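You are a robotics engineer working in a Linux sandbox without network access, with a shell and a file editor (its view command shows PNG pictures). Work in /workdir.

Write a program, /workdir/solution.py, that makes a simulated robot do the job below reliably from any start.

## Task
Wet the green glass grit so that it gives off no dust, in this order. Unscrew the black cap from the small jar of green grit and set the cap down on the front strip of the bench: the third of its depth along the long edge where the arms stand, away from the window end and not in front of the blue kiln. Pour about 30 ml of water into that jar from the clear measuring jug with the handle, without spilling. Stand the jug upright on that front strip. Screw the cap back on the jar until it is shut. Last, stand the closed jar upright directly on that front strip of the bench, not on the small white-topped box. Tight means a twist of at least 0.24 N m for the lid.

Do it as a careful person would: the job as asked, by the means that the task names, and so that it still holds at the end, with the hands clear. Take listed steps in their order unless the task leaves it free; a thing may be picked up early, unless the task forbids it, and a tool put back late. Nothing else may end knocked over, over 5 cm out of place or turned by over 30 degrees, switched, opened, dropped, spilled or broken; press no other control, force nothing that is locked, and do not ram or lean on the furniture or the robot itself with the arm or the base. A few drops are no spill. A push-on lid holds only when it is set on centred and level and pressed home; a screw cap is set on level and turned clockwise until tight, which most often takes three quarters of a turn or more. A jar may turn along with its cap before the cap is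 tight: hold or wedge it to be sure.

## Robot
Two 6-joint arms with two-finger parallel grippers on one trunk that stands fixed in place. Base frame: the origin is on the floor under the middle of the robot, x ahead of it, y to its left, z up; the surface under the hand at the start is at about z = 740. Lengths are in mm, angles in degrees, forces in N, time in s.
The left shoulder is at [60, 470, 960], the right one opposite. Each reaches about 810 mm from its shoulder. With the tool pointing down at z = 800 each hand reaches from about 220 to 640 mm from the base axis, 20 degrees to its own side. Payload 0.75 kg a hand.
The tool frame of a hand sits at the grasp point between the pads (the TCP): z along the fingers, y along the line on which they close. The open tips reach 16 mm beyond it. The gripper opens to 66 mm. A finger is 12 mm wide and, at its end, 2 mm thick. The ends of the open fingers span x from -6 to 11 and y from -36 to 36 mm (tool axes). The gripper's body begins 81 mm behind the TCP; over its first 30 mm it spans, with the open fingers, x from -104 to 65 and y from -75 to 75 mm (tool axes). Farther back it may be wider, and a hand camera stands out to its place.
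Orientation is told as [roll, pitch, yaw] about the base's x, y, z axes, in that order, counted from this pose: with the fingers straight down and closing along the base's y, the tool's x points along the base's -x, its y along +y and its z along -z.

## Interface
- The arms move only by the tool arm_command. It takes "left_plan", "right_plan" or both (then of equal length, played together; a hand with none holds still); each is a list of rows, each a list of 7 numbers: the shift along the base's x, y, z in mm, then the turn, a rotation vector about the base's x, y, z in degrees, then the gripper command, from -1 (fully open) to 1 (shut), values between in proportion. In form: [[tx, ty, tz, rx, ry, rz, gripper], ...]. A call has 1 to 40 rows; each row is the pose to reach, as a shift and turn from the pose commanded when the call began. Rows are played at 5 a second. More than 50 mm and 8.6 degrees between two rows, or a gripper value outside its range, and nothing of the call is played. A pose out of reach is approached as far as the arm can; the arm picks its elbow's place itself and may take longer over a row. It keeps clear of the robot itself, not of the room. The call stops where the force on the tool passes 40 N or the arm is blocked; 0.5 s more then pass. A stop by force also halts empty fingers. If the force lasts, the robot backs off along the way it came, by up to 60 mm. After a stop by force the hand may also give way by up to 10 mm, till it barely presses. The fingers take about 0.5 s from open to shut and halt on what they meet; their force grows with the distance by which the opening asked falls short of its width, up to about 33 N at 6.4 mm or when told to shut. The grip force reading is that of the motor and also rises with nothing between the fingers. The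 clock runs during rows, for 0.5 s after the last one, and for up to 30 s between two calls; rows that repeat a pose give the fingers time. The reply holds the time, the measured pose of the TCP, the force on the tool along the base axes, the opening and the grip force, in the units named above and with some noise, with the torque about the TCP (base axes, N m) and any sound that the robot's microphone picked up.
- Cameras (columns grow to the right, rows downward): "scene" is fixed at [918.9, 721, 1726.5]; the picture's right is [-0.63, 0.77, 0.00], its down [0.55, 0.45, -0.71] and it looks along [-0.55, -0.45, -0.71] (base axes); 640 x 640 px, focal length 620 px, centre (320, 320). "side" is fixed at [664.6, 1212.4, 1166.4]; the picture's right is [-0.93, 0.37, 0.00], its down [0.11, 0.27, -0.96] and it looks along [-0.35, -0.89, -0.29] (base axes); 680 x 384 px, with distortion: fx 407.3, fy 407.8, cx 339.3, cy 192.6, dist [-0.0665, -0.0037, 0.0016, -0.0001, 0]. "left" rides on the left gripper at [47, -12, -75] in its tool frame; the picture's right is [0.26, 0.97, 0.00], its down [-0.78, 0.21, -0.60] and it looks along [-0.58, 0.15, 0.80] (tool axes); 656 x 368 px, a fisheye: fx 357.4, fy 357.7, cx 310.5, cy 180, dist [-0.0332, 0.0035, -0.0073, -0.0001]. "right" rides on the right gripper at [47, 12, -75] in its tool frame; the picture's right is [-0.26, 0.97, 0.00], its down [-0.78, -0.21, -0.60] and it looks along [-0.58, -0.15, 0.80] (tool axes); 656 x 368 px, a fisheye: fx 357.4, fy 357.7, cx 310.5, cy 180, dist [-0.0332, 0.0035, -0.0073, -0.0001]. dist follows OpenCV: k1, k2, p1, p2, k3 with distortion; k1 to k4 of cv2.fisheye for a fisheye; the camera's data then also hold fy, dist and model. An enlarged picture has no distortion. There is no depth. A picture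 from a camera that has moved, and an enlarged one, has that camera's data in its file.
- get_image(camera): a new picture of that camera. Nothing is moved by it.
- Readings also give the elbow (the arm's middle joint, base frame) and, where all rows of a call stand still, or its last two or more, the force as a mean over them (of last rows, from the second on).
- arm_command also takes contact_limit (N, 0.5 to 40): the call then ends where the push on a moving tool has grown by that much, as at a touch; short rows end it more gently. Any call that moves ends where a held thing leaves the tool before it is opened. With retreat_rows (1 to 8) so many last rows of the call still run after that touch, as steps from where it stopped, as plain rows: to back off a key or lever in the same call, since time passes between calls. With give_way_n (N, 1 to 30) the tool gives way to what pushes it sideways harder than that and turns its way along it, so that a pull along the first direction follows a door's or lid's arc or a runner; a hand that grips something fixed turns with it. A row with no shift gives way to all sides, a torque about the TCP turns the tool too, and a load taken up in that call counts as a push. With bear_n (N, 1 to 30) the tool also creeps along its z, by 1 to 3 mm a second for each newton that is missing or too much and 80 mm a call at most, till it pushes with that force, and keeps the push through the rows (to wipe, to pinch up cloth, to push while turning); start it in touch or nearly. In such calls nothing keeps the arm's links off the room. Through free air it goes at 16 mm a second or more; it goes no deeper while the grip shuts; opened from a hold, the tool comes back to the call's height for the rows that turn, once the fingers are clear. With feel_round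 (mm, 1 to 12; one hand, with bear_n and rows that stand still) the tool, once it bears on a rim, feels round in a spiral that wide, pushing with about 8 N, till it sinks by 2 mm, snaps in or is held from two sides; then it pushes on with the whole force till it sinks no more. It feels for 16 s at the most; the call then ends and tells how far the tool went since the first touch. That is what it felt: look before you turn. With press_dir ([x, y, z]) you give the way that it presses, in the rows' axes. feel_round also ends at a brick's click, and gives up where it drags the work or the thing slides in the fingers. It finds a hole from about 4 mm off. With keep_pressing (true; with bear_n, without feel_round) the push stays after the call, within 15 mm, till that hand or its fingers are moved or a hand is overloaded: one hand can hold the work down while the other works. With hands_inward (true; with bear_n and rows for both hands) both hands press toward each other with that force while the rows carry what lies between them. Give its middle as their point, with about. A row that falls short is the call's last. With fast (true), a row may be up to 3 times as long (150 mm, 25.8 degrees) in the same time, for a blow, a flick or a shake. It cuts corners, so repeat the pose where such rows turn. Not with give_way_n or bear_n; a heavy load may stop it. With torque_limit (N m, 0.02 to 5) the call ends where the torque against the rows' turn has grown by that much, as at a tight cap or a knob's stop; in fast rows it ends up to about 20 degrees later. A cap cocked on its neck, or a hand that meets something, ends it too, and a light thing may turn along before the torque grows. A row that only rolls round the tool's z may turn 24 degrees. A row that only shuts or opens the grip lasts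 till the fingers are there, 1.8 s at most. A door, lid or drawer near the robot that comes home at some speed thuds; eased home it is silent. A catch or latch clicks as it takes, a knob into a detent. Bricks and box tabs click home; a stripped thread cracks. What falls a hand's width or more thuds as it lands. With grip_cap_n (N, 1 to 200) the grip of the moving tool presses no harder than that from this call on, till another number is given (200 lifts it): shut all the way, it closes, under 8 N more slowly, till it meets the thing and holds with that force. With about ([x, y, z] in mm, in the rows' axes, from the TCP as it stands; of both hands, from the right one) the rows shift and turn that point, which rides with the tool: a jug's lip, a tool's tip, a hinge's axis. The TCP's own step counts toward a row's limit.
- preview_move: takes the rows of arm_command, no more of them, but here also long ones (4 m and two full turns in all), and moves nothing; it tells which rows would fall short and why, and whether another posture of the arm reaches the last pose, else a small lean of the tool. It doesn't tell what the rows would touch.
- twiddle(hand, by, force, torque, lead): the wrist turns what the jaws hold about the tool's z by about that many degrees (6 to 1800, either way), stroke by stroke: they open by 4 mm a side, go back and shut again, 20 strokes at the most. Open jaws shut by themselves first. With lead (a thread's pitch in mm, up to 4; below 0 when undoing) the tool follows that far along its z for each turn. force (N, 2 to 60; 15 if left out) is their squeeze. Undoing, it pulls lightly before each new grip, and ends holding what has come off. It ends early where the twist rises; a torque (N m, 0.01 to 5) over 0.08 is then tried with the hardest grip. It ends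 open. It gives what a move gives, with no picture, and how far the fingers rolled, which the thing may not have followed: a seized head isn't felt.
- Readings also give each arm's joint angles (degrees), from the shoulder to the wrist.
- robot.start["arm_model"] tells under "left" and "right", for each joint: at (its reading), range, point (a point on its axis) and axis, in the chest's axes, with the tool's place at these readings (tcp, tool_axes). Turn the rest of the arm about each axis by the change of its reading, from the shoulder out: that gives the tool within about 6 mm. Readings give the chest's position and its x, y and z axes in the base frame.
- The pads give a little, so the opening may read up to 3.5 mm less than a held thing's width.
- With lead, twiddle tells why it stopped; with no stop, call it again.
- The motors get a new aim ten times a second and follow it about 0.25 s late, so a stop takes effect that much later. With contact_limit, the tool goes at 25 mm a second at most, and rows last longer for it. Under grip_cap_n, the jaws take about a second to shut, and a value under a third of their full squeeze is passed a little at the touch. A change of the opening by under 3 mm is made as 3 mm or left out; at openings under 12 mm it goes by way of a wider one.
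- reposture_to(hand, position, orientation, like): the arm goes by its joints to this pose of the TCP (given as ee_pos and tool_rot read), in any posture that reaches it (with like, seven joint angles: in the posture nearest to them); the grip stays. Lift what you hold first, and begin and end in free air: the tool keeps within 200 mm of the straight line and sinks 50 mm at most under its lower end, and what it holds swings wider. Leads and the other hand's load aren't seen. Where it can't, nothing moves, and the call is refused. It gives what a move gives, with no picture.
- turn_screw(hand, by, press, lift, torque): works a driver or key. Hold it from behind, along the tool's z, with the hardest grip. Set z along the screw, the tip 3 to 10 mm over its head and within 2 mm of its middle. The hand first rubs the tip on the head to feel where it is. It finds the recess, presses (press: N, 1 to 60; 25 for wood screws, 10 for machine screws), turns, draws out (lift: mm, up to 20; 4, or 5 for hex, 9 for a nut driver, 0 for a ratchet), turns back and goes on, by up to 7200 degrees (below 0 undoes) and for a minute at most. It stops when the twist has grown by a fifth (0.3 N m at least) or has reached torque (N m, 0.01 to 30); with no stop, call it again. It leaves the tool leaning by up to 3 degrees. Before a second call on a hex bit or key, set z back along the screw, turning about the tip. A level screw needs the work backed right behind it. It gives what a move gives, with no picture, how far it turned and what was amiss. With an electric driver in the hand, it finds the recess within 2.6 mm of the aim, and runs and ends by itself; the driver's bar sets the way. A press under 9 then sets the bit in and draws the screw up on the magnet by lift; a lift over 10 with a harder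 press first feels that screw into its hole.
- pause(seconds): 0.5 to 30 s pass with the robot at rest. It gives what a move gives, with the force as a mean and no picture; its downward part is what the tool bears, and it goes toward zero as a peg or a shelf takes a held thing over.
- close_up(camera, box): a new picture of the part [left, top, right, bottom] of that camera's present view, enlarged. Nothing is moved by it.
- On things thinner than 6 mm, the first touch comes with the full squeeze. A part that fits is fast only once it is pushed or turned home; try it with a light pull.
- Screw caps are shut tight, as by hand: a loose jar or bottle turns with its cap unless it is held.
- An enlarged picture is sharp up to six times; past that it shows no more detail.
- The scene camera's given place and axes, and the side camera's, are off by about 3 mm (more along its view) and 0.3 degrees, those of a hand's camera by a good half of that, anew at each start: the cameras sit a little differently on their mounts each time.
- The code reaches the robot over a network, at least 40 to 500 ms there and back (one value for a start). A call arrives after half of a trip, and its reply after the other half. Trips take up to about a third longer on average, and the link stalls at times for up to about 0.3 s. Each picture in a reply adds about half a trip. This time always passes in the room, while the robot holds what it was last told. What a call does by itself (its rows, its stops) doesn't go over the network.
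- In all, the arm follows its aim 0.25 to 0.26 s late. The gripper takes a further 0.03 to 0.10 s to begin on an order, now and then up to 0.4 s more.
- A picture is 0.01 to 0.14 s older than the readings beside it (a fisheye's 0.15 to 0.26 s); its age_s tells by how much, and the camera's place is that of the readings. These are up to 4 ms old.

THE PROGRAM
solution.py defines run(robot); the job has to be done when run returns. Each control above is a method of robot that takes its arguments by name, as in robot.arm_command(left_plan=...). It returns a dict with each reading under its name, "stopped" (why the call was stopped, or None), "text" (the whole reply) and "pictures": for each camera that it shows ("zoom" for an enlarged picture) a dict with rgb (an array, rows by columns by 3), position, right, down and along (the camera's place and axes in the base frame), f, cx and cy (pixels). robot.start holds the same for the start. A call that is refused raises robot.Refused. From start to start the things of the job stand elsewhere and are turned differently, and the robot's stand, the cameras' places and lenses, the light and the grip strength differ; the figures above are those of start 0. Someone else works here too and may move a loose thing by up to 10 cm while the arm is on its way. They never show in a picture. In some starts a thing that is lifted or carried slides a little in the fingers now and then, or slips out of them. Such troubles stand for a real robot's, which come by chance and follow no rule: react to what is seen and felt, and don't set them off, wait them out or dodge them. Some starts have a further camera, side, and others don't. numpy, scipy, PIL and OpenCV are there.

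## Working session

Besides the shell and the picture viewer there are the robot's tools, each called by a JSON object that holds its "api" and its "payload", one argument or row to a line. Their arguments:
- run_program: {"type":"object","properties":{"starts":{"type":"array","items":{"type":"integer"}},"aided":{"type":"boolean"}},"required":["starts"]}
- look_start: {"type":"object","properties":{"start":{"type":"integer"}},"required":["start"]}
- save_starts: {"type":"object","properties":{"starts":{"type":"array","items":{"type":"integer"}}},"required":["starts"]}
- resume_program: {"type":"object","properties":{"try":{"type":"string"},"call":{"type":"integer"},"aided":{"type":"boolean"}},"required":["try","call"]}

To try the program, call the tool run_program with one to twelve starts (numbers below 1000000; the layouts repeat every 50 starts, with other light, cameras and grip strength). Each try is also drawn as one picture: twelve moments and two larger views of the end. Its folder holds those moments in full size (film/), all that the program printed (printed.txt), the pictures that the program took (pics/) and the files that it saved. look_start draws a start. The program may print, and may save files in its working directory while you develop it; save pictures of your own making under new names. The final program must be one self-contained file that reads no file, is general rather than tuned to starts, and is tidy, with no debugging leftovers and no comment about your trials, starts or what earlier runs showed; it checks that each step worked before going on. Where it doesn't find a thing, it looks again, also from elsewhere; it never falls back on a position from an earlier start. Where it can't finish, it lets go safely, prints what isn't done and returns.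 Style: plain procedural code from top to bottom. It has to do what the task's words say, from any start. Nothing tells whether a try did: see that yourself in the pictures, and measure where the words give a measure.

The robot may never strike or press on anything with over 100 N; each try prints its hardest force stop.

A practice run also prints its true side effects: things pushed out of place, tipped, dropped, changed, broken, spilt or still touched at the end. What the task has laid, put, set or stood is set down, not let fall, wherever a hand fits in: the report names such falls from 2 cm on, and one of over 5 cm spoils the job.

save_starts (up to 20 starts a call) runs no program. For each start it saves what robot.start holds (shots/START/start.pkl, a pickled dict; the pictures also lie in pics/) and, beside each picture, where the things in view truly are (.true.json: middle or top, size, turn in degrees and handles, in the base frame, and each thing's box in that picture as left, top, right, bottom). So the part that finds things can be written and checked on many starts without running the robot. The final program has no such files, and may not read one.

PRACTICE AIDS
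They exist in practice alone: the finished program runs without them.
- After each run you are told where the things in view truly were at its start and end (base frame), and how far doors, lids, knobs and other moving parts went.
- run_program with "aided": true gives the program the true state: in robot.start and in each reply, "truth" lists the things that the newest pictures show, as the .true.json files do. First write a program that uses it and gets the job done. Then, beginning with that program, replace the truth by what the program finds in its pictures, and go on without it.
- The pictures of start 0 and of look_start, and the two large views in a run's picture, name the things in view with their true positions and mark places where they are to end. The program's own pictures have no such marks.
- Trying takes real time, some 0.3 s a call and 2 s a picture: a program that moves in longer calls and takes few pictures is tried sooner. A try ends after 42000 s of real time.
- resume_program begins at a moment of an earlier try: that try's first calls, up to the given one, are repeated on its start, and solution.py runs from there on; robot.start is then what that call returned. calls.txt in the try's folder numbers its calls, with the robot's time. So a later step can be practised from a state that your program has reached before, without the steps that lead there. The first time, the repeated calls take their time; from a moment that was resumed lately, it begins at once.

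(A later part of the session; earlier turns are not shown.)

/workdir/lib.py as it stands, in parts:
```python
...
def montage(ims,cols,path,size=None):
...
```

```bash
cd /workdir
cut -c1-190 runs/016_start0/out.txt | sed -n '121,230p'
```

```text
146 160.5 l move<pour              [ 465.8  -20.2 1023.9] q [ 55.3  28.5  94.5  30.8 -33.2 -91.4] F [0.6, 0.6, -11.4] [0.26, 0.24, -0.25] o 5.6
         true  jug [456, -20, 938, 47, 67]
148 161.5 l move<pour              [ 465.8  -22.4 1027. ] q [ 55.4  28.5  94.   30.5 -32.7 -91.5] F [-2.7, 0.5, -11.6] [-0.26, -0.22, 0.23] o 5.6
         true  jug [456, -23, 941, 47, 67]
150 162.5 l move<pour              [ 466.1  -22.1 1027.4] q [ 55.5  28.5  93.9  31.6 -32.7 -93. ] F [1.4, 1.8, -11.1] [0.26, 0.26, -0.24] o 5.6
152 163.6 l move<pour              [ 464.7  -23.2 1028.7] q [ 55.7  28.4  93.8  31.8 -32.8 -93.7] F [4.2, -4.1, -10.4] [0.22, 0.25, -0.26] o 5.6
         true  jug [456, -22, 943, 47, 68]
154 165.8 l move<pour              [ 477.2   -9.7 1019.4] q [ 53.1  28.4  95.3  25.9 -32.1 -80.2] F [2.1, -4.2, 0.3] [-0.22, -0.26, 0.23] o 5.6
         true  jug [460, -17, 935, 46, 60]
156 170.3 l return_jug<body        [ 508.2   21.6 1004.9] q [ 44.7  27.8  96.8   0.3 -27.1   0.5] F [1.3, -2.2, 2.6] [0.23, -0.18, 0.06] o 5.6
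         true  jug [446, -31, 978, 45, 0]
157 173.0 l travel<return_jug      [477.2 240.9 976.6] q [ 26.2  10.5 134.8  -7.  -48.3   1. ] F [12.6, -8.0, -10.9] [0.38, 0.2, 0.12] o 5.6
         true  jug [431, 178, 944, 58, 4]
158 174.8 l move<set_down          [475.2 244.3 864.3] q [ 26.   32.9 134.   -5.3 -69.1  -2. ] F [-7.8, 5.1, 8.1] [0.42, 0.23, -0.09] o 5.6
         true  jug [429, 181, 832, 58, 4]
159 177.3 l move<set_down          [482.1 242.  842.4] q [ 25.7  39.3 130.8  -5.8 -74.2  -0.5] F [-6.2, 6.1, 12.3] [0.0, 0.79, -0.32] o 5.9
         true  jug [434, 179, 814, 57, 1]
160 178.7 l fingers<return_jug     [480.7 240.8 838.6] q [ 25.6  39.8 130.7  -6.4 -74.2  -1.8] F [-3.7, 2.9, 8.8] [0.2, 0.32, -0.04] o 35.7
         true  jug [434, 177, 812, 57, 0]
164 181.6 l move<shift             [432.3 268.9 848.5] q [ 24.5  36.6 142.5  -7.4 -82.9  -2.7] F [7.2, -4.0, -13.7] [0.19, 0.35, 0.06] o 35.7
165 184.1 l move<shift             [433.9 268.2 998.8] q [ 24.3  -0.3 144.6 -10.1 -48.3   2.8] F [-1.3, 1.6, -12.4] [-0.2, -0.28, 0.04] o 35.7
CHECKPOINT poured 166
167 185.9 r move<shift             [ 446.9 -238.6  967.1] q [  15.3   23.7   83.6   37.8   84.5 -113.1] F [0.0, 1.0, -8.8] [0.15, -0.31, -0.25] o 66.1
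168 189.5 r travel<hover           [ 385.  -266.7  932. ] q [  32.     8.7  104.1   -0.2   67.4 -171. ] F [13.5, 7.6, 0.5] [-0.18, 0.4, -0.06] o 66.1
169 195.5 l travel<hold_jar        [348.6 -13.5 980.8] q [ 65.3  17.  108.7  58.5 -21.1 120.7] F [-6.8, 11.9, 2.2] [-0.11, -0.23, 0.32] o 35.7
170 196.5 l travel<hold_jar        [335.  -27.1 980.8] q [ 67.   17.6 107.1  62.3 -19.8 124.2] F [-6.0, 13.8, 1.1] [-0.06, -0.28, 0.2] o 35.7
171 198.4 l fingers<hold_jar       [334.6 -27.7 980.1] q [ 67.   17.7 107.1  61.9 -19.7 124.5] F [2.3, -2.7, 2.2] [0.08, 0.34, -0.27] o 65.8
   box [-0.4  0.1  0.2  0.1 -0.   0. ] [20 24 24 24]
175 201.3 l move<hold_jar          [332.8 -45.2 889. ] q [ 66.5  31.2 107.3  31.2 -28.  157.7] F [-5.6, 8.9, 5.9] [0.22, 0.32, -0.1] o 65.8
178 203.1 l move<hold_jar          [352.3 -67.8 860. ] q [ 65.6  38.8  99.3  31.4 -27.1 156.5] F [-7.0, 13.6, 3.9] [-0.22, -0.25, 0.08] o 65.8
179 204.9 l move<hold_jar          [379.5 -98.6 844.4] q [ 64.1  46.1  87.9  32.  -23.4 154.6] F [-9.0, 15.2, 4.9] [-0.19, -0.26, 0.1] o 65.8
180 206.8 l fingers<hold_jar       [380.9 -98.6 844.6] q [ 64.1  46.2  87.6  33.3 -23.2 153.4] F [-5.8, 10.4, 3.5] [-0.16, -0.19, 0.04] o 49.7
         true  jar [384, -100, 843, -90, 0]
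182 209.0 r travel<hover           [ 389.6 -265.3  836.8] q [  32.4   19.1  109.8   -1.4   52.1 -169.3] F [1.8, 0.5, 5.4] [-0.16, 0.4, -0.03] o 66.1
185 210.9 r move<take_cap          [ 389.5 -266.1  791.6] q [  32.1   24.7  111.6   -1.    44.5 -169.8] F [2.2, 2.4, 6.5] [-0.27, 0.26, 0.01] o 66.1
186 211.8 r move<take_cap          [ 389.8 -265.   787.4] q [  32.4   25.4  111.5   -1.5   44.  -170.1] F [-5.8, -5.1, 3.9] [-0.13, 0.38, -0.06] o 66.1
187 212.6 r move<take_cap          [ 390.2 -264.4  790.1] q [  32.4   25.   111.5   -1.3   44.1 -169.8] F [7.5, 5.5, -8.9] [0.17, -0.41, 0.11] o 66.1
190 215.3 r move<take_cap          [ 388.1 -266.   759.7] q [  32.4   29.1  112.2   -1.2   39.6 -169.5] F [-1.0, 0.3, 5.7] [-0.19, 0.36, -0.07] o 66.1
191 216.1 r move<take_cap          [ 390.1 -266.3  756.4] q [  32.1   29.8  111.7   -1.2   39.4 -170.2] F [-9.8, -4.3, 6.4] [-0.3, 0.25, 0.0] o 66.1
192 216.9 r move<take_cap          [ 392.5 -264.9  757.8] q [  32.2   29.7  111.6   -1.3   39.1 -169.6] F [6.2, 3.5, -9.2] [0.09, -0.05, -0.06] o 66.1
193 217.8 r move<take_cap          [ 389.2 -264.8  758.7] q [  32.3   29.3  112.    -1.1   39.2 -169.9] F [7.0, 3.2, -9.0] [0.15, -0.36, 0.04] o 66.1
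194 219.6 r fingers<take_cap       [ 387.9 -264.1  758.7] q [  32.4   29.3  112.1   -0.6   39.4 -170.5] F [8.6, 6.0, -2.0] [0.01, -0.13, 0.05] o 42.3
         true  lid [389, -262, 747, -142, 0]
196 222.5 r move<shift             [ 389.4 -262.9  929.5] q [  32.7   10.3  102.5   -1.3   68.  -169.6] F [0.4, 0.5, -7.9] [0.14, -0.35, 0.0] o 42.3
         true  lid [391, -262, 917, -142, 0]
198 225.1 r travel<hover           [ 379.9 -100.7  957.3] q [  49.3   27.5   70.6   -0.9   82.6 -170.1] F [-11.0, -14.0, -3.6] [0.29, -0.17, 0.0] o 42.3
         true  lid [382, -99, 946, -125, 0]
201 227.0 r move<close_jar         [ 384.2 -100.9  912.2] q [  49.    30.    75.3   -1.    75.4 -170.1] F [0.7, 2.0, 5.3] [-0.2, 0.33, -0.03] o 42.3
         true  lid [386, -99, 900, -125, 0]
CHECKPOINT over 203
204 230.5 r move<close_jar         [386.4 -99.5 895.5] q [  49.    30.9   77.    -1.5   72.  -169.9] F [7.1, 8.2, 17.5] [-0.22, 0.53, -0.05] o 42.3
         true  jar [384, -100, 841, -90, 0]  lid [388, -98, 884, -125, 1]
206 232.5 r roll<close_jar         [ 386.4 -100.4  895.3] q [  49.3   30.9   77.    -2.1   71.8 -140.3] F [2.2, 2.4, 12.8] [-0.3, 0.2, 0.07] o 42.3
         true  lid [389, -99, 884, -154, 2]
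208 234.6 r roll<close_jar         [ 387.4 -102.7  895. ] q [  49.1   31.1   76.9   -2.5   71.9 -110.1] F [-3.2, -4.2, 9.0] [0.26, -0.13, 0.03] o 42.3
         true  lid [391, -103, 884, 177, 5]
210 236.7 r roll<close_jar         [ 389.1 -107.8  894.8] q [ 48.7  31.4  76.4  -3.1  72.9 -80.2] F [5.7, -0.4, 13.2] [-0.02, 0.25, 0.09] o 42.3
         true  lid [392, -110, 883, 147, 5]
212 238.7 r roll<close_jar         [ 389.7 -113.1  894.7] q [ 48.2  31.6  76.   -3.1  74.3 -50.8] F [-5.6, -15.0, 12.1] [-0.11, 0.08, 0.28] o 42.3
         true  lid [391, -117, 884, 117, 5]
214 240.9 r roll<close_jar         [ 389.7 -114.   895.1] q [ 47.9  31.8  75.7  -2.8  74.9 -21.1] F [-2.9, -13.7, 14.0] [-0.46, 0.32, 0.29] o 42.3
         true  lid [389, -118, 884, 88, 6]
216 243.2 r roll<close_jar         [ 388.1 -110.5  894.6] q [47.7 31.8 75.7 -1.9 74.6  8.8] F [-2.9, -11.8, 12.8] [-0.3, 0.28, 0.09] o 42.3
         true  jar [385, -98, 842, -92, 3]  lid [385, -115, 884, 59, 4]
218 245.2 r roll<close_jar         [ 385.2 -103.6  893.4] q [48.1 32.  75.6 -0.8 74.2 38.2] F [1.2, -4.4, 16.9] [-0.11, 0.38, 0.25] o 42.7
         true  lid [381, -106, 884, 30, 6]
220 247.2 r roll<close_jar         [ 382.6 -100.8  893.6] q [48.3 31.6 76.3 -0.4 73.6 67.9] F [-5.4, -11.4, 19.1] [0.33, -0.16, 0.24] o 42.3
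         true  lid [378, -101, 884, 1, 6]
222 249.2 r roll<close_jar         [378.4 -93.8 893.6] q [49.1 31.3 76.7  0.1 72.6 98.5] F [0.6, 3.0, 15.4] [-0.23, 0.13, 0.14] o 42.3
         true  jar [387, -96, 842, -93, 2]  lid [375, -92, 884, -29, 7]
224 251.3 r roll<close_jar         [381.5 -92.2 893.7] q [ 49.2  31.1  77.1  -0.2  71.4 128.7] F [6.8, 13.1, 17.5] [-0.34, 0.18, 0.19] o 42.3
         true  lid [380, -88, 884, -58, 8]
226 253.3 r roll<close_jar         [384.8 -94.2 893.8] q [ 49.2  31.   77.3  -0.9  70.9 159.2] F [-1.6, 1.6, 7.1] [0.35, -0.15, 0.13] o 42.3
         true  jar [385, -97, 842, -93, 2]  lid [386, -90, 884, -88, 9]
CHECKPOINT turned 227
```

```bash
cd /workdir && python3 - <<'EOF'
import pickle,cv2,numpy as np
from lib import montage
L=pickle.load(open('runs/016_start0/log.pkl','rb'))
print([(i,e['call'],e['camera'],e['tag']) for i,e in enumerate(L)])
ims=[]
for i,e in enumerate(L):
    if e['tag']=='pour':
        im=e['picture']['rgb'][::-1,::-1,::-1].copy(); cv2.putText(im,str(e['call']),(4,30),0,1,(0,255,255),2); ims.append(im)
montage(ims[0:1]+ims[4::2]+ims[-2:-1],5,'view/a.png',380)
EOF
```

```text
[(0, 1, 'scene', 'survey'), (1, 2, 'scene_zoom', 'survey'), (2, 4, 'right', 'sight_box'), (3, 5, 'right', 'find_jar'), (4, 6, 'right_zoom', 'find_jar'), (5, 8, 'left', 'sight_box'), (6, 9, 'scene', 'body'), (7, 10, 'scene_zoom', 'body'), (8, 11, 'left', 'find_jug'), (9, 12, 'left_zoom', 'find_jug'), (10, 14, 'left', 'find_jug'), (11, 15, 'left_zoom', 'find_jug'), (12, 18, 'left', 'ready_jug'), (13, 19, 'scene', 'ready_jug'), (14, 23, 'left', 'ready_jug'), (15, 25, 'left', 'ready_jug'), (16, 26, 'scene', 'ready_jug'), (17, 28, 'left', 'ready_jug'), (18, 29, 'scene', 'ready_jug'), (19, 38, 'left', 'find_jug'), (20, 39, 'left_zoom', 'find_jug'), (21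, 40, 'scene', 'body'), (22, 41, 'scene_zoom', 'body'), (23, 44, 'left', 'sight_box'), (24, 45, 'left', 'find_jar'), (25, 46, 'left_zoom', 'find_jar'), (26, 48, 'left', 'find_jar'), (27, 49, 'left_zoom', 'find_jar'), (28, 54, 'left', 'hold_jar'), (29, 55, 'right', 'find_cap'), (30, 56, 'right_zoom', 'find_cap'), (31, 58, 'right', 'find_cap'), (32, 59, 'right_zoom', 'find_cap'), (33, 61, 'right', 'find_cap'), (34, 62, 'right_zoom', 'find_cap'), (35, 66, 'right', 'take_cap'), (36, 67, 'left', 'open_jar'), (37, 71, 'left', 'open_jar'), (38, 73, 'left', 'open_jar'), (39, 75, 'left', 'open_jar'), (40, 76, 'right', 'open_jar'), (41, 82, 'right', 'find_cap'), (42, 83, 'right_zoom', 'find_cap'), (43, 89, 'right', 'sight_box'), (44, 90, 'right', 'find_jar'), (45, 91, 'right_zoom', 'find_jar'), (46, 99, 'left', 'take_jug'), (47, 100, 'right', 'take_jug'), (48, 101, 'right_zoom', 'take_jug'), (49, 105, 'left', 'take_jug'), (50, 107, 'left', 'take_jug'), (51, 108, 'right', 'take_jug'), (52, 112, 'right', 'bring_jug'), (53, 113, 'right_zoom', 'bring_jug'), (54, 114, 'left', 'bring_jug'), (55, 116, 'right', 'bring_jug'), (56, 117, 'right_zoom', 'bring_jug'), (57, 118, 'scene', 'bring_jug'), (58, 119, 'right_zoom', 'pour'), (59, 121, 'right_zoom', 'pour'), (60, 123, 'right_zoom', 'pour'), (61, 125, 'right_zoom', 'pour'), (62, 127, 'right_zoom', 'pour'), (63, 129, 'right_zoom', 'pour'), (64, 131, 'right_zoom', 'pour'), (65, 133, 'right_zoom', 'pour'), (66, 135, 'right_zoom', 'pour'), (67, 137, 'right_zoom', 'pour'), (68, 139, 'right_zoom', 'pour'), (69, 141, 'right_zoom', 'pour'), (70, 143, 'right_zoom', 'pour'), (71, 145, 'right_zoom', 'pour'), (72, 147, 'right_zoom', 'pour'), (73, 149, 'right_zoom', 'pour'), (74, 151, 'right_zoom', 'pour'), (75, 153, 'right_zoom', 'pour'), (76, 155, 'right_zoom',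 'pour'), (77, 161, 'left', 'return_jug'), (78, 162, 'scene', 'return_jug'), (79, 163, 'scene_zoom', 'return_jug'), (80, 166, 'right', 'return_jug'), (81, 172, 'left', 'sight_box'), (82, 173, 'left', 'find_jar'), (83, 174, 'left_zoom', 'find_jar'), (84, 176, 'left', 'find_jar'), (85, 177, 'left_zoom', 'find_jar'), (86, 181, 'left', 'hold_jar'), (87, 183, 'right', 'find_cap'), (88, 184, 'right_zoom', 'find_cap'), (89, 188, 'right', 'find_cap'), (90, 189, 'right_zoom', 'find_cap'), (91, 195, 'right', 'take_cap'), (92, 197, 'right', 'close_jar'), (93, 199, 'right', 'find_jar'), (94, 200, 'right_zoom', 'find_jar'), (95, 202, 'left', 'close_jar'), (96, 203, 'right', 'close_jar'), (97, 205, 'left', 'close_jar'), (98, 207, 'left', 'close_jar'), (99, 209, 'left', 'close_jar'), (100, 211, 'left', 'close_jar'), (101, 213, 'left', 'close_jar'), (102, 215, 'left', 'close_jar'), (103, 217, 'left', 'close_jar'), (104, 219, 'left', 'close_jar'), (105, 221, 'left', 'close_jar'), (106, 223, 'left', 'close_jar'), (107, 225, 'left', 'close_jar'), (108, 227, 'left', 'close_jar')]
```

View /workdir/view/a.png

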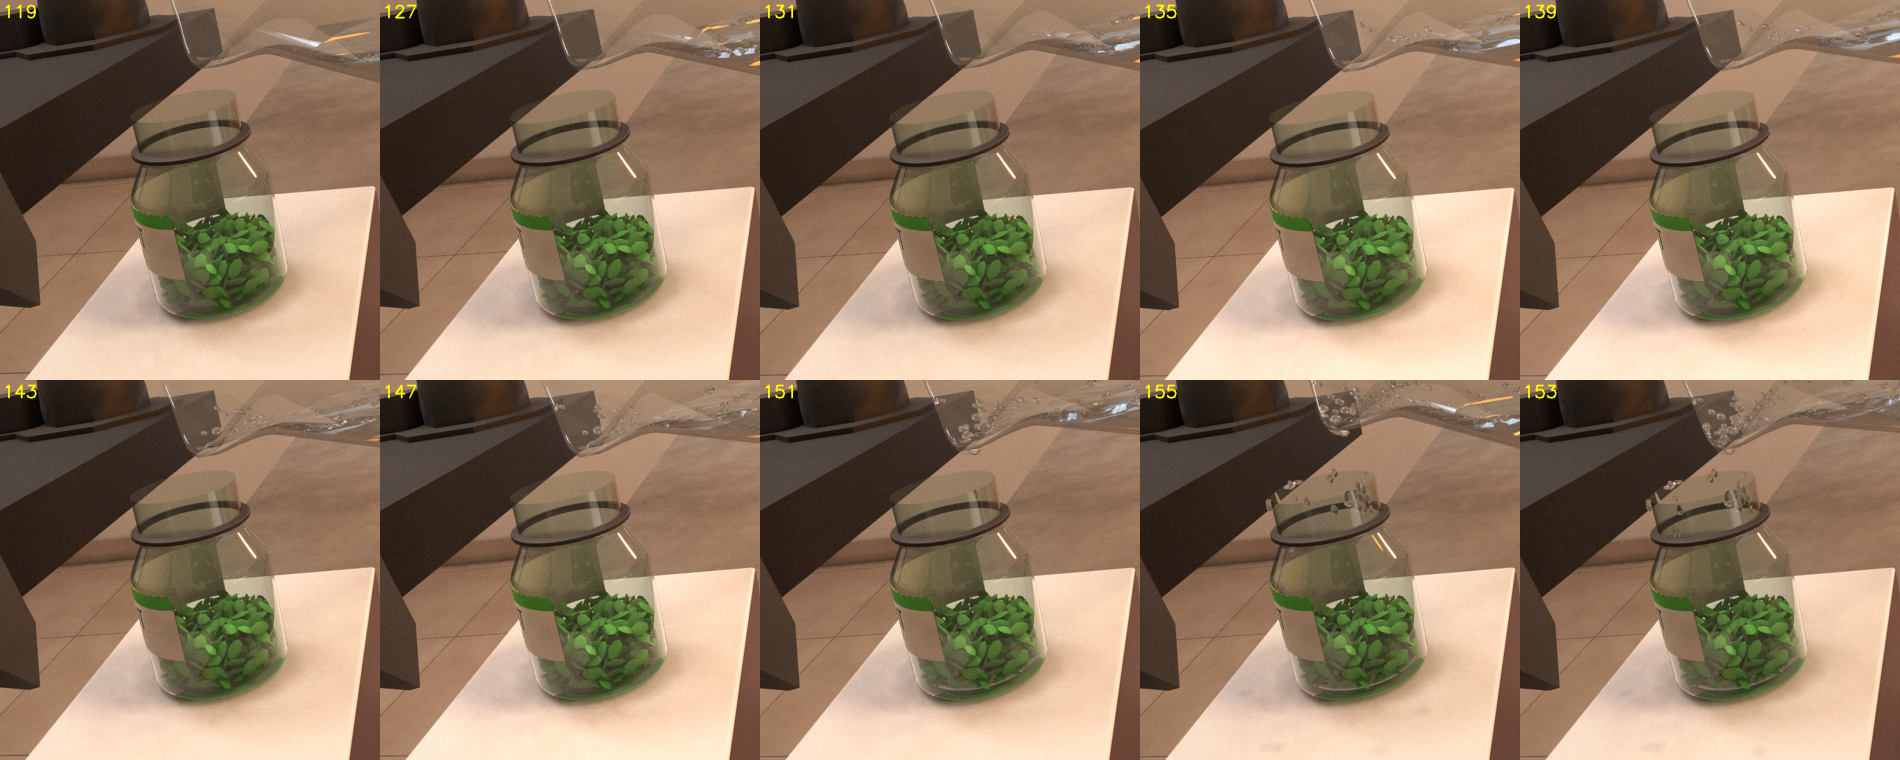

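```bash
cd /workdir && ls && cat arm.py
```

```text
__pycache__
ana1.py
ana2.py
ana3.py
arm.py
cal.pkl
core.py
devt.py
job0.py
lib.py
pics
runs
see.py
sheet.py
shots
solution.py
start0
t1.py
t2.py
t3.py
t4.py
t5.py
view
vis.py
import time

import cv2
import numpy as np
from scipy.optimize import least_squares
from scipy.spatial.transform import Rotation

UP = np.array([0., 0., 1.])
DOWNWARD = np.diag([-1., 1., -1.])
JOINTS = [0, 1, 3, 4, 5, 6]
SLACK = np.array([.12, 1., .25, .15, .2, .15])
SHOULDER = {'left': np.array([60., 470., 0.]), 'right': np.array([60., -470., 0.])}
BENCH = 740.
BOX_TOP = BENCH + 66
S = {}


class Stuck(Exception):
    """The job cannot go on."""


def turn(vector):
    return cv2.Rodrigues(np.radians(np.array(vector, float)))[0]


def rotvec(matrix):
    return Rotation.from_matrix(matrix).as_rotvec(degrees=True)


def norm(v):
    return float(np.linalg.norm(v))


def wrap(degrees):
    return (degrees + 180) % 360 - 180


def heading(degrees):
    a = np.radians(degrees)
    return np.stack([np.cos(a), np.sin(a), 0 * a], -1)


def bearing(v):
    return float(np.degrees(np.arctan2(v[1], v[0])))


def course_to(hand, point):
    return bearing(point - SHOULDER[hand])


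def at_height(point, z):
    return np.array([point[0], point[1], z], float)


def aim(course, dip, roll=0.):
    """Tool axes whose fingers point along a compass course, dipped below level and rolled."""
    return turn([0, 0, course]) @ turn([0, dip - 90, 0]) @ DOWNWARD @ turn([0, 0, roll])


def forward(hand, q, errors=None):
    """Tool pose at joint angles q; errors are six joint offsets, a tool shift and a base shift."""
    model = S['model'][hand]
    angles = q - model['at'] + (0 if errors is None else errors[:6])
    R, t = np.eye(3), np.zeros(3)
    for axis, angle, point in zip(model['axis'], angles, model['point']):
        step = turn(axis * angle)
        t, R = t + R @ (point - step @ point), R @ step
    P, R = R @ model['tcp'] + t, R @ model['tool']
    return (P, R) if errors is None else (P + R @ errors[6:9] + errors[9:], R)


def joints(hand):
    return np.array(S['now'][hand + '_joint angles'])[JOINTS]


def opening(hand):
    return S['now'][hand + '_opening']


def read_pose(hand):
    now = S['now']
    return (np.array(now[hand + '_ee_pos']),
            Rotation.from_euler('xyz', now[hand + '_tool_rot'], degrees=True).as_matrix() @ DOWNWARD)


def pose(hand):
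    """The read tool pose with the calibration applied."""
    q = joints(hand)
    (P, R), (P0, R0), (P1, R1) = read_pose(hand), forward(hand, q), forward(hand, q, S['errors'][hand])
    return P + P1 - P0, R1 @ R0.T @ R


def inverse(hand, P, R, seed=None):
    """Joint angles nearest to the seed that give this pose, and how far they miss it."""
    low, high = S['model'][hand]['range'].T + np.outer([1, -1], [5, 1.5, 5, 5, 3, 5])
    seed = np.clip(joints(hand) if seed is None else seed, low + .1, high - .1)

    def miss(q):
        p, r = forward(hand, q, S['errors'][hand])
        return np.r_[p - P, 4 * rotvec(r @ R.T)]
    fit = least_squares(miss, seed, bounds=(low, high), xtol=1e-5, max_nfev=40)
    return fit.x, norm(fit.fun)


def call(control, **arguments):
    reply = getattr(S['robot'], control)(**arguments)
    if 'left_ee_pos' in reply:
        S['now'] = reply
    S['moved'] |= {hand for hand in SHOULDER if hand + '_plan' in arguments or arguments.get('hand') == hand}
    return reply


def follow(hand, path, still=0, **options):
    """Moves through the joint angles of the path, taking up each joint's friction as it reverses."""
    q, slack = joints(hand), S['slack'][hand]
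    sag = S['aim'][hand] - q - slack
    stations = [(S['aim'][hand], slack)]
    for before, after in zip([q] + list(path), path):
        slack = np.clip(slack + 8 * (after - before), -SLACK, SLACK)
        last, goal = stations[-1][0], after + sag + slack
        (P0, R0), (P1, R1) = forward(hand, last), forward(hand, goal)
        n = int(max(norm(P1 - P0) / 46, norm(rotvec(R1 @ R0.T)) / 8.2)) + 1
        stations += [(last + (goal - last) * k / n, slack) for k in range(1, n + 1)]
    stations = stations[1:] + stations[-1:] * still
    while stations:
        (P0, R0), rows = forward(hand, S['aim'][hand]), []
        while stations and len(rows) < 40 and (not rows or norm(rows[-1][3:6]) < 165):
            S['aim'][hand], S['slack'][hand] = stations.pop(0)
            P, R = forward(hand, S['aim'][hand])
            rows.append([*map(float, P - P0), *map(float, rotvec(R @ R0.T)), S['grip'][hand]])
        reply = call('arm_command', **{hand + '_plan': rows}, **options)
        if 'measured one' in reply['text']:
            S['aim'][hand], S['slack'][hand] = joints(hand), np.zeros(6)
        elif reply['stopped'] or 'out of reach' in reply['text']:
            S['aim'][hand] = joints(hand) + sag + S['slack'][hand]
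        if reply['stopped']:
            break
    return reply['stopped']


def eased(n):
    """Fractions of a move that starts and ends gently and takes n rows at full speed."""
    speed = np.ones(n) if n < 3 else np.r_[.3, .7, np.ones(n - 2), .7, .3]
    return np.cumsum(speed) / speed.sum()


def through(hand, poses):
    """Joint path through the poses, or None where the arm cannot take them."""
    path = [joints(hand)]
    for P, R in poses:
        q, miss = inverse(hand, P, R, path[-1])
        if miss > 6:
            return None
        path.append(q)
    return path[1:]


def move(hand, P, R, step=30., swing=6., within=None, **options):
    """Moves the tool along a straight line; with within, corrects until it is that near."""
    for _ in range(4):
        P0, R0 = forward(hand, joints(hand), S['errors'][hand])
        P1 = P + P0 - pose(hand)[0]
        twist = rotvec(R @ R0.T)
        n = int(max(norm(P1 - P0) / step, norm(twist) / swing)) + 1
        path = through(hand, [(P0 + (P1 - P0) * s, turn(twist * s) @ R0) for s in eased(n)])
        if path is None:
            raise Stuck('the %s arm cannot reach %s' % (hand, np.round(P)))
        stopped = follow(hand, path, **options)
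        if stopped or within is None or norm(pose(hand)[0] - P) < within:
            break
    return stopped


def shift(hand, by, **options):
    P, R = pose(hand)
    return move(hand, P + by, R, **options)


def travel(hand, q, step=40., swing=7.5):
    """Moves all joints evenly to q."""
    q0 = joints(hand)
    poses = [forward(hand, q0 + (q - q0) * s) for s in np.linspace(0, 1, 11)]
    pace = max(max(norm(a[0] - b[0]) / step, norm(rotvec(a[1] @ b[1].T)) / swing) for a, b in zip(poses, poses[1:]))
    return follow(hand, [q0 + (q - q0) * s for s in eased(int(10 * pace) + 1)])


def reposture(hand, q):
    """Goes to q by the joints, also where the wrist has to bend the other way."""
    P, R = forward(hand, q)
    orientation = Rotation.from_matrix(R @ DOWNWARD).as_euler('xyz', degrees=True)
    call('reposture_to', hand=hand, position=P.tolist(), orientation=orientation.tolist(),
         like=np.insert(q, 2, 0).tolist())
    S['aim'][hand], S['slack'][hand] = q, np.zeros(6)


def roll(hand, angle, rise=0., step=8., **options):
    """Turns the last joint alone (clockwise from above is positive), rising as a thread would."""
    q, (P, R) = joints(hand), forward(hand, joints(hand), S['errors'][hand])
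    change = inverse(hand, P + rise * UP, R)[0] - q + np.eye(6)[5] * angle
    n = int(abs(angle) / step) + 1
    return follow(hand, [q + change * k / n for k in range(1, n + 1)], **options)


def fingers(hand, width, rows=3):
    S['grip'][hand] = float(np.clip(1 - width / 33, -1, 1))
    call('arm_command', **{hand + '_plan': [[0, 0, 0, 0, 0, 0, S['grip'][hand]]] * rows})
    return opening(hand)


def begin(robot):
    start = robot.start
    S.clear()
    S.update(robot=robot, now=start, view=dict(start['pictures']), model={}, mount={}, errors={}, sights={},
             grip={}, aim={}, slack={}, moved=set())
    chest = np.array(start['chest position'])
    for hand, model in start['arm_model'].items():
        axis = np.array(model['axis'])[JOINTS]
        S['model'][hand] = dict(axis=axis / np.linalg.norm(axis, axis=1)[:, None], at=np.array(model['at'])[JOINTS],
                                point=np.array(model['point'])[JOINTS] + chest, tcp=model['tcp'] + chest,
                                range=np.array(model['range'])[JOINTS],
                                tool=Rotation.from_matrix(np.array(model['tool_axes']).T).as_matrix())
        picture, (P, R) = start['pictures'][hand], read_pose(hand)
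        S['mount'][hand] = (R.T @ (picture['position'] - P), camera_axes(picture) @ R)
        S['errors'][hand], S['sights'][hand], S['grip'][hand] = np.zeros(12), [], -1.
        S['aim'][hand], S['slack'][hand] = inverse(hand, P, DOWNWARD)[0], np.zeros(6)


def camera_axes(picture):
    return np.array([picture['right'], picture['down'], picture['along']])


def project(picture, points):
    d = (points - picture['position']) @ camera_axes(picture).T
    x, y, z = d[..., 0], d[..., 1], d[..., 2]
    if picture.get('model') == 'fisheye':
        r, k = np.hypot(x, y) + 1e-9, picture['dist']
        t = np.minimum(np.arctan2(r, z), 1.4)
        scale = t * (1 + k[0] * t ** 2 + k[1] * t ** 4 + k[2] * t ** 6 + k[3] * t ** 8) / r
    else:
        scale = 1 / np.maximum(z, 1.)
    return np.stack([picture['cx'] + picture['f'] * x * scale,
                     picture['cy'] + picture.get('fy', picture['f']) * y * scale], -1)


def sample(image, uv):
    flat = uv.reshape(-1, 2).astype(np.float32) - .5
    grid = np.resize(flat, (len(flat) // 1024 + 1, 1024, 2))
    values = cv2.remap(image, grid, None, cv2.INTER_LINEAR, borderMode=cv2.BORDER_REPLICATE)
    return values.reshape((-1,) + image.shape[2:])[:len(flat)].reshape(uv.shape[:-1] + image.shape[2:])


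def inside(picture, uv, margin=3):
    return ((uv > margin) & (uv < np.array(picture['rgb'].shape[1::-1]) - margin)).all(-1)


def shifted(picture, by, R, about):
    return dict(picture, position=about + by + R @ (picture['position'] - about),
                **{axis: R @ picture[axis] for axis in ('right', 'down', 'along')})


def corrected(camera, picture):
    if camera not in S['model']:
        return picture
    (P0, R0), (P1, R1) = read_pose(camera), pose(camera)
    return shifted(picture, P1 - P0, R1 @ R0.T, P0)


def settle(camera):
    """A picture is older than its readings, so a hand that has just moved has to stand for a moment."""
    if camera in S['moved']:
        time.sleep(.4)
        S['moved'].clear()


def look(camera):
    settle(camera)
    S['view'][camera] = corrected(camera, call('get_image', camera=camera)['pictures'][camera])
    return S['view'][camera]


def zoom(camera, point, radius):
    """An enlarged picture of what lies within the radius of the point."""
    settle(camera)
    view = S['view'][camera]
    if camera in S['model']:
        (P, R), (place, axes) = pose(camera), S['mount'][camera]
        view = dict(view, position=P + R @ place, **dict(zip(('right', 'down', 'along'), axes @ R.T)))
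    size = np.array(view['rgb'].shape[1::-1])
    half = radius * view['f'] / norm(point - view['position'])
    middle = np.clip(project(view, point), 10, size - 10)
    box = np.r_[np.maximum(middle - half, 0), np.minimum(middle + half, size)]
    return corrected(camera, call('close_up', camera=camera, box=box.tolist())['pictures']['zoom'])
```

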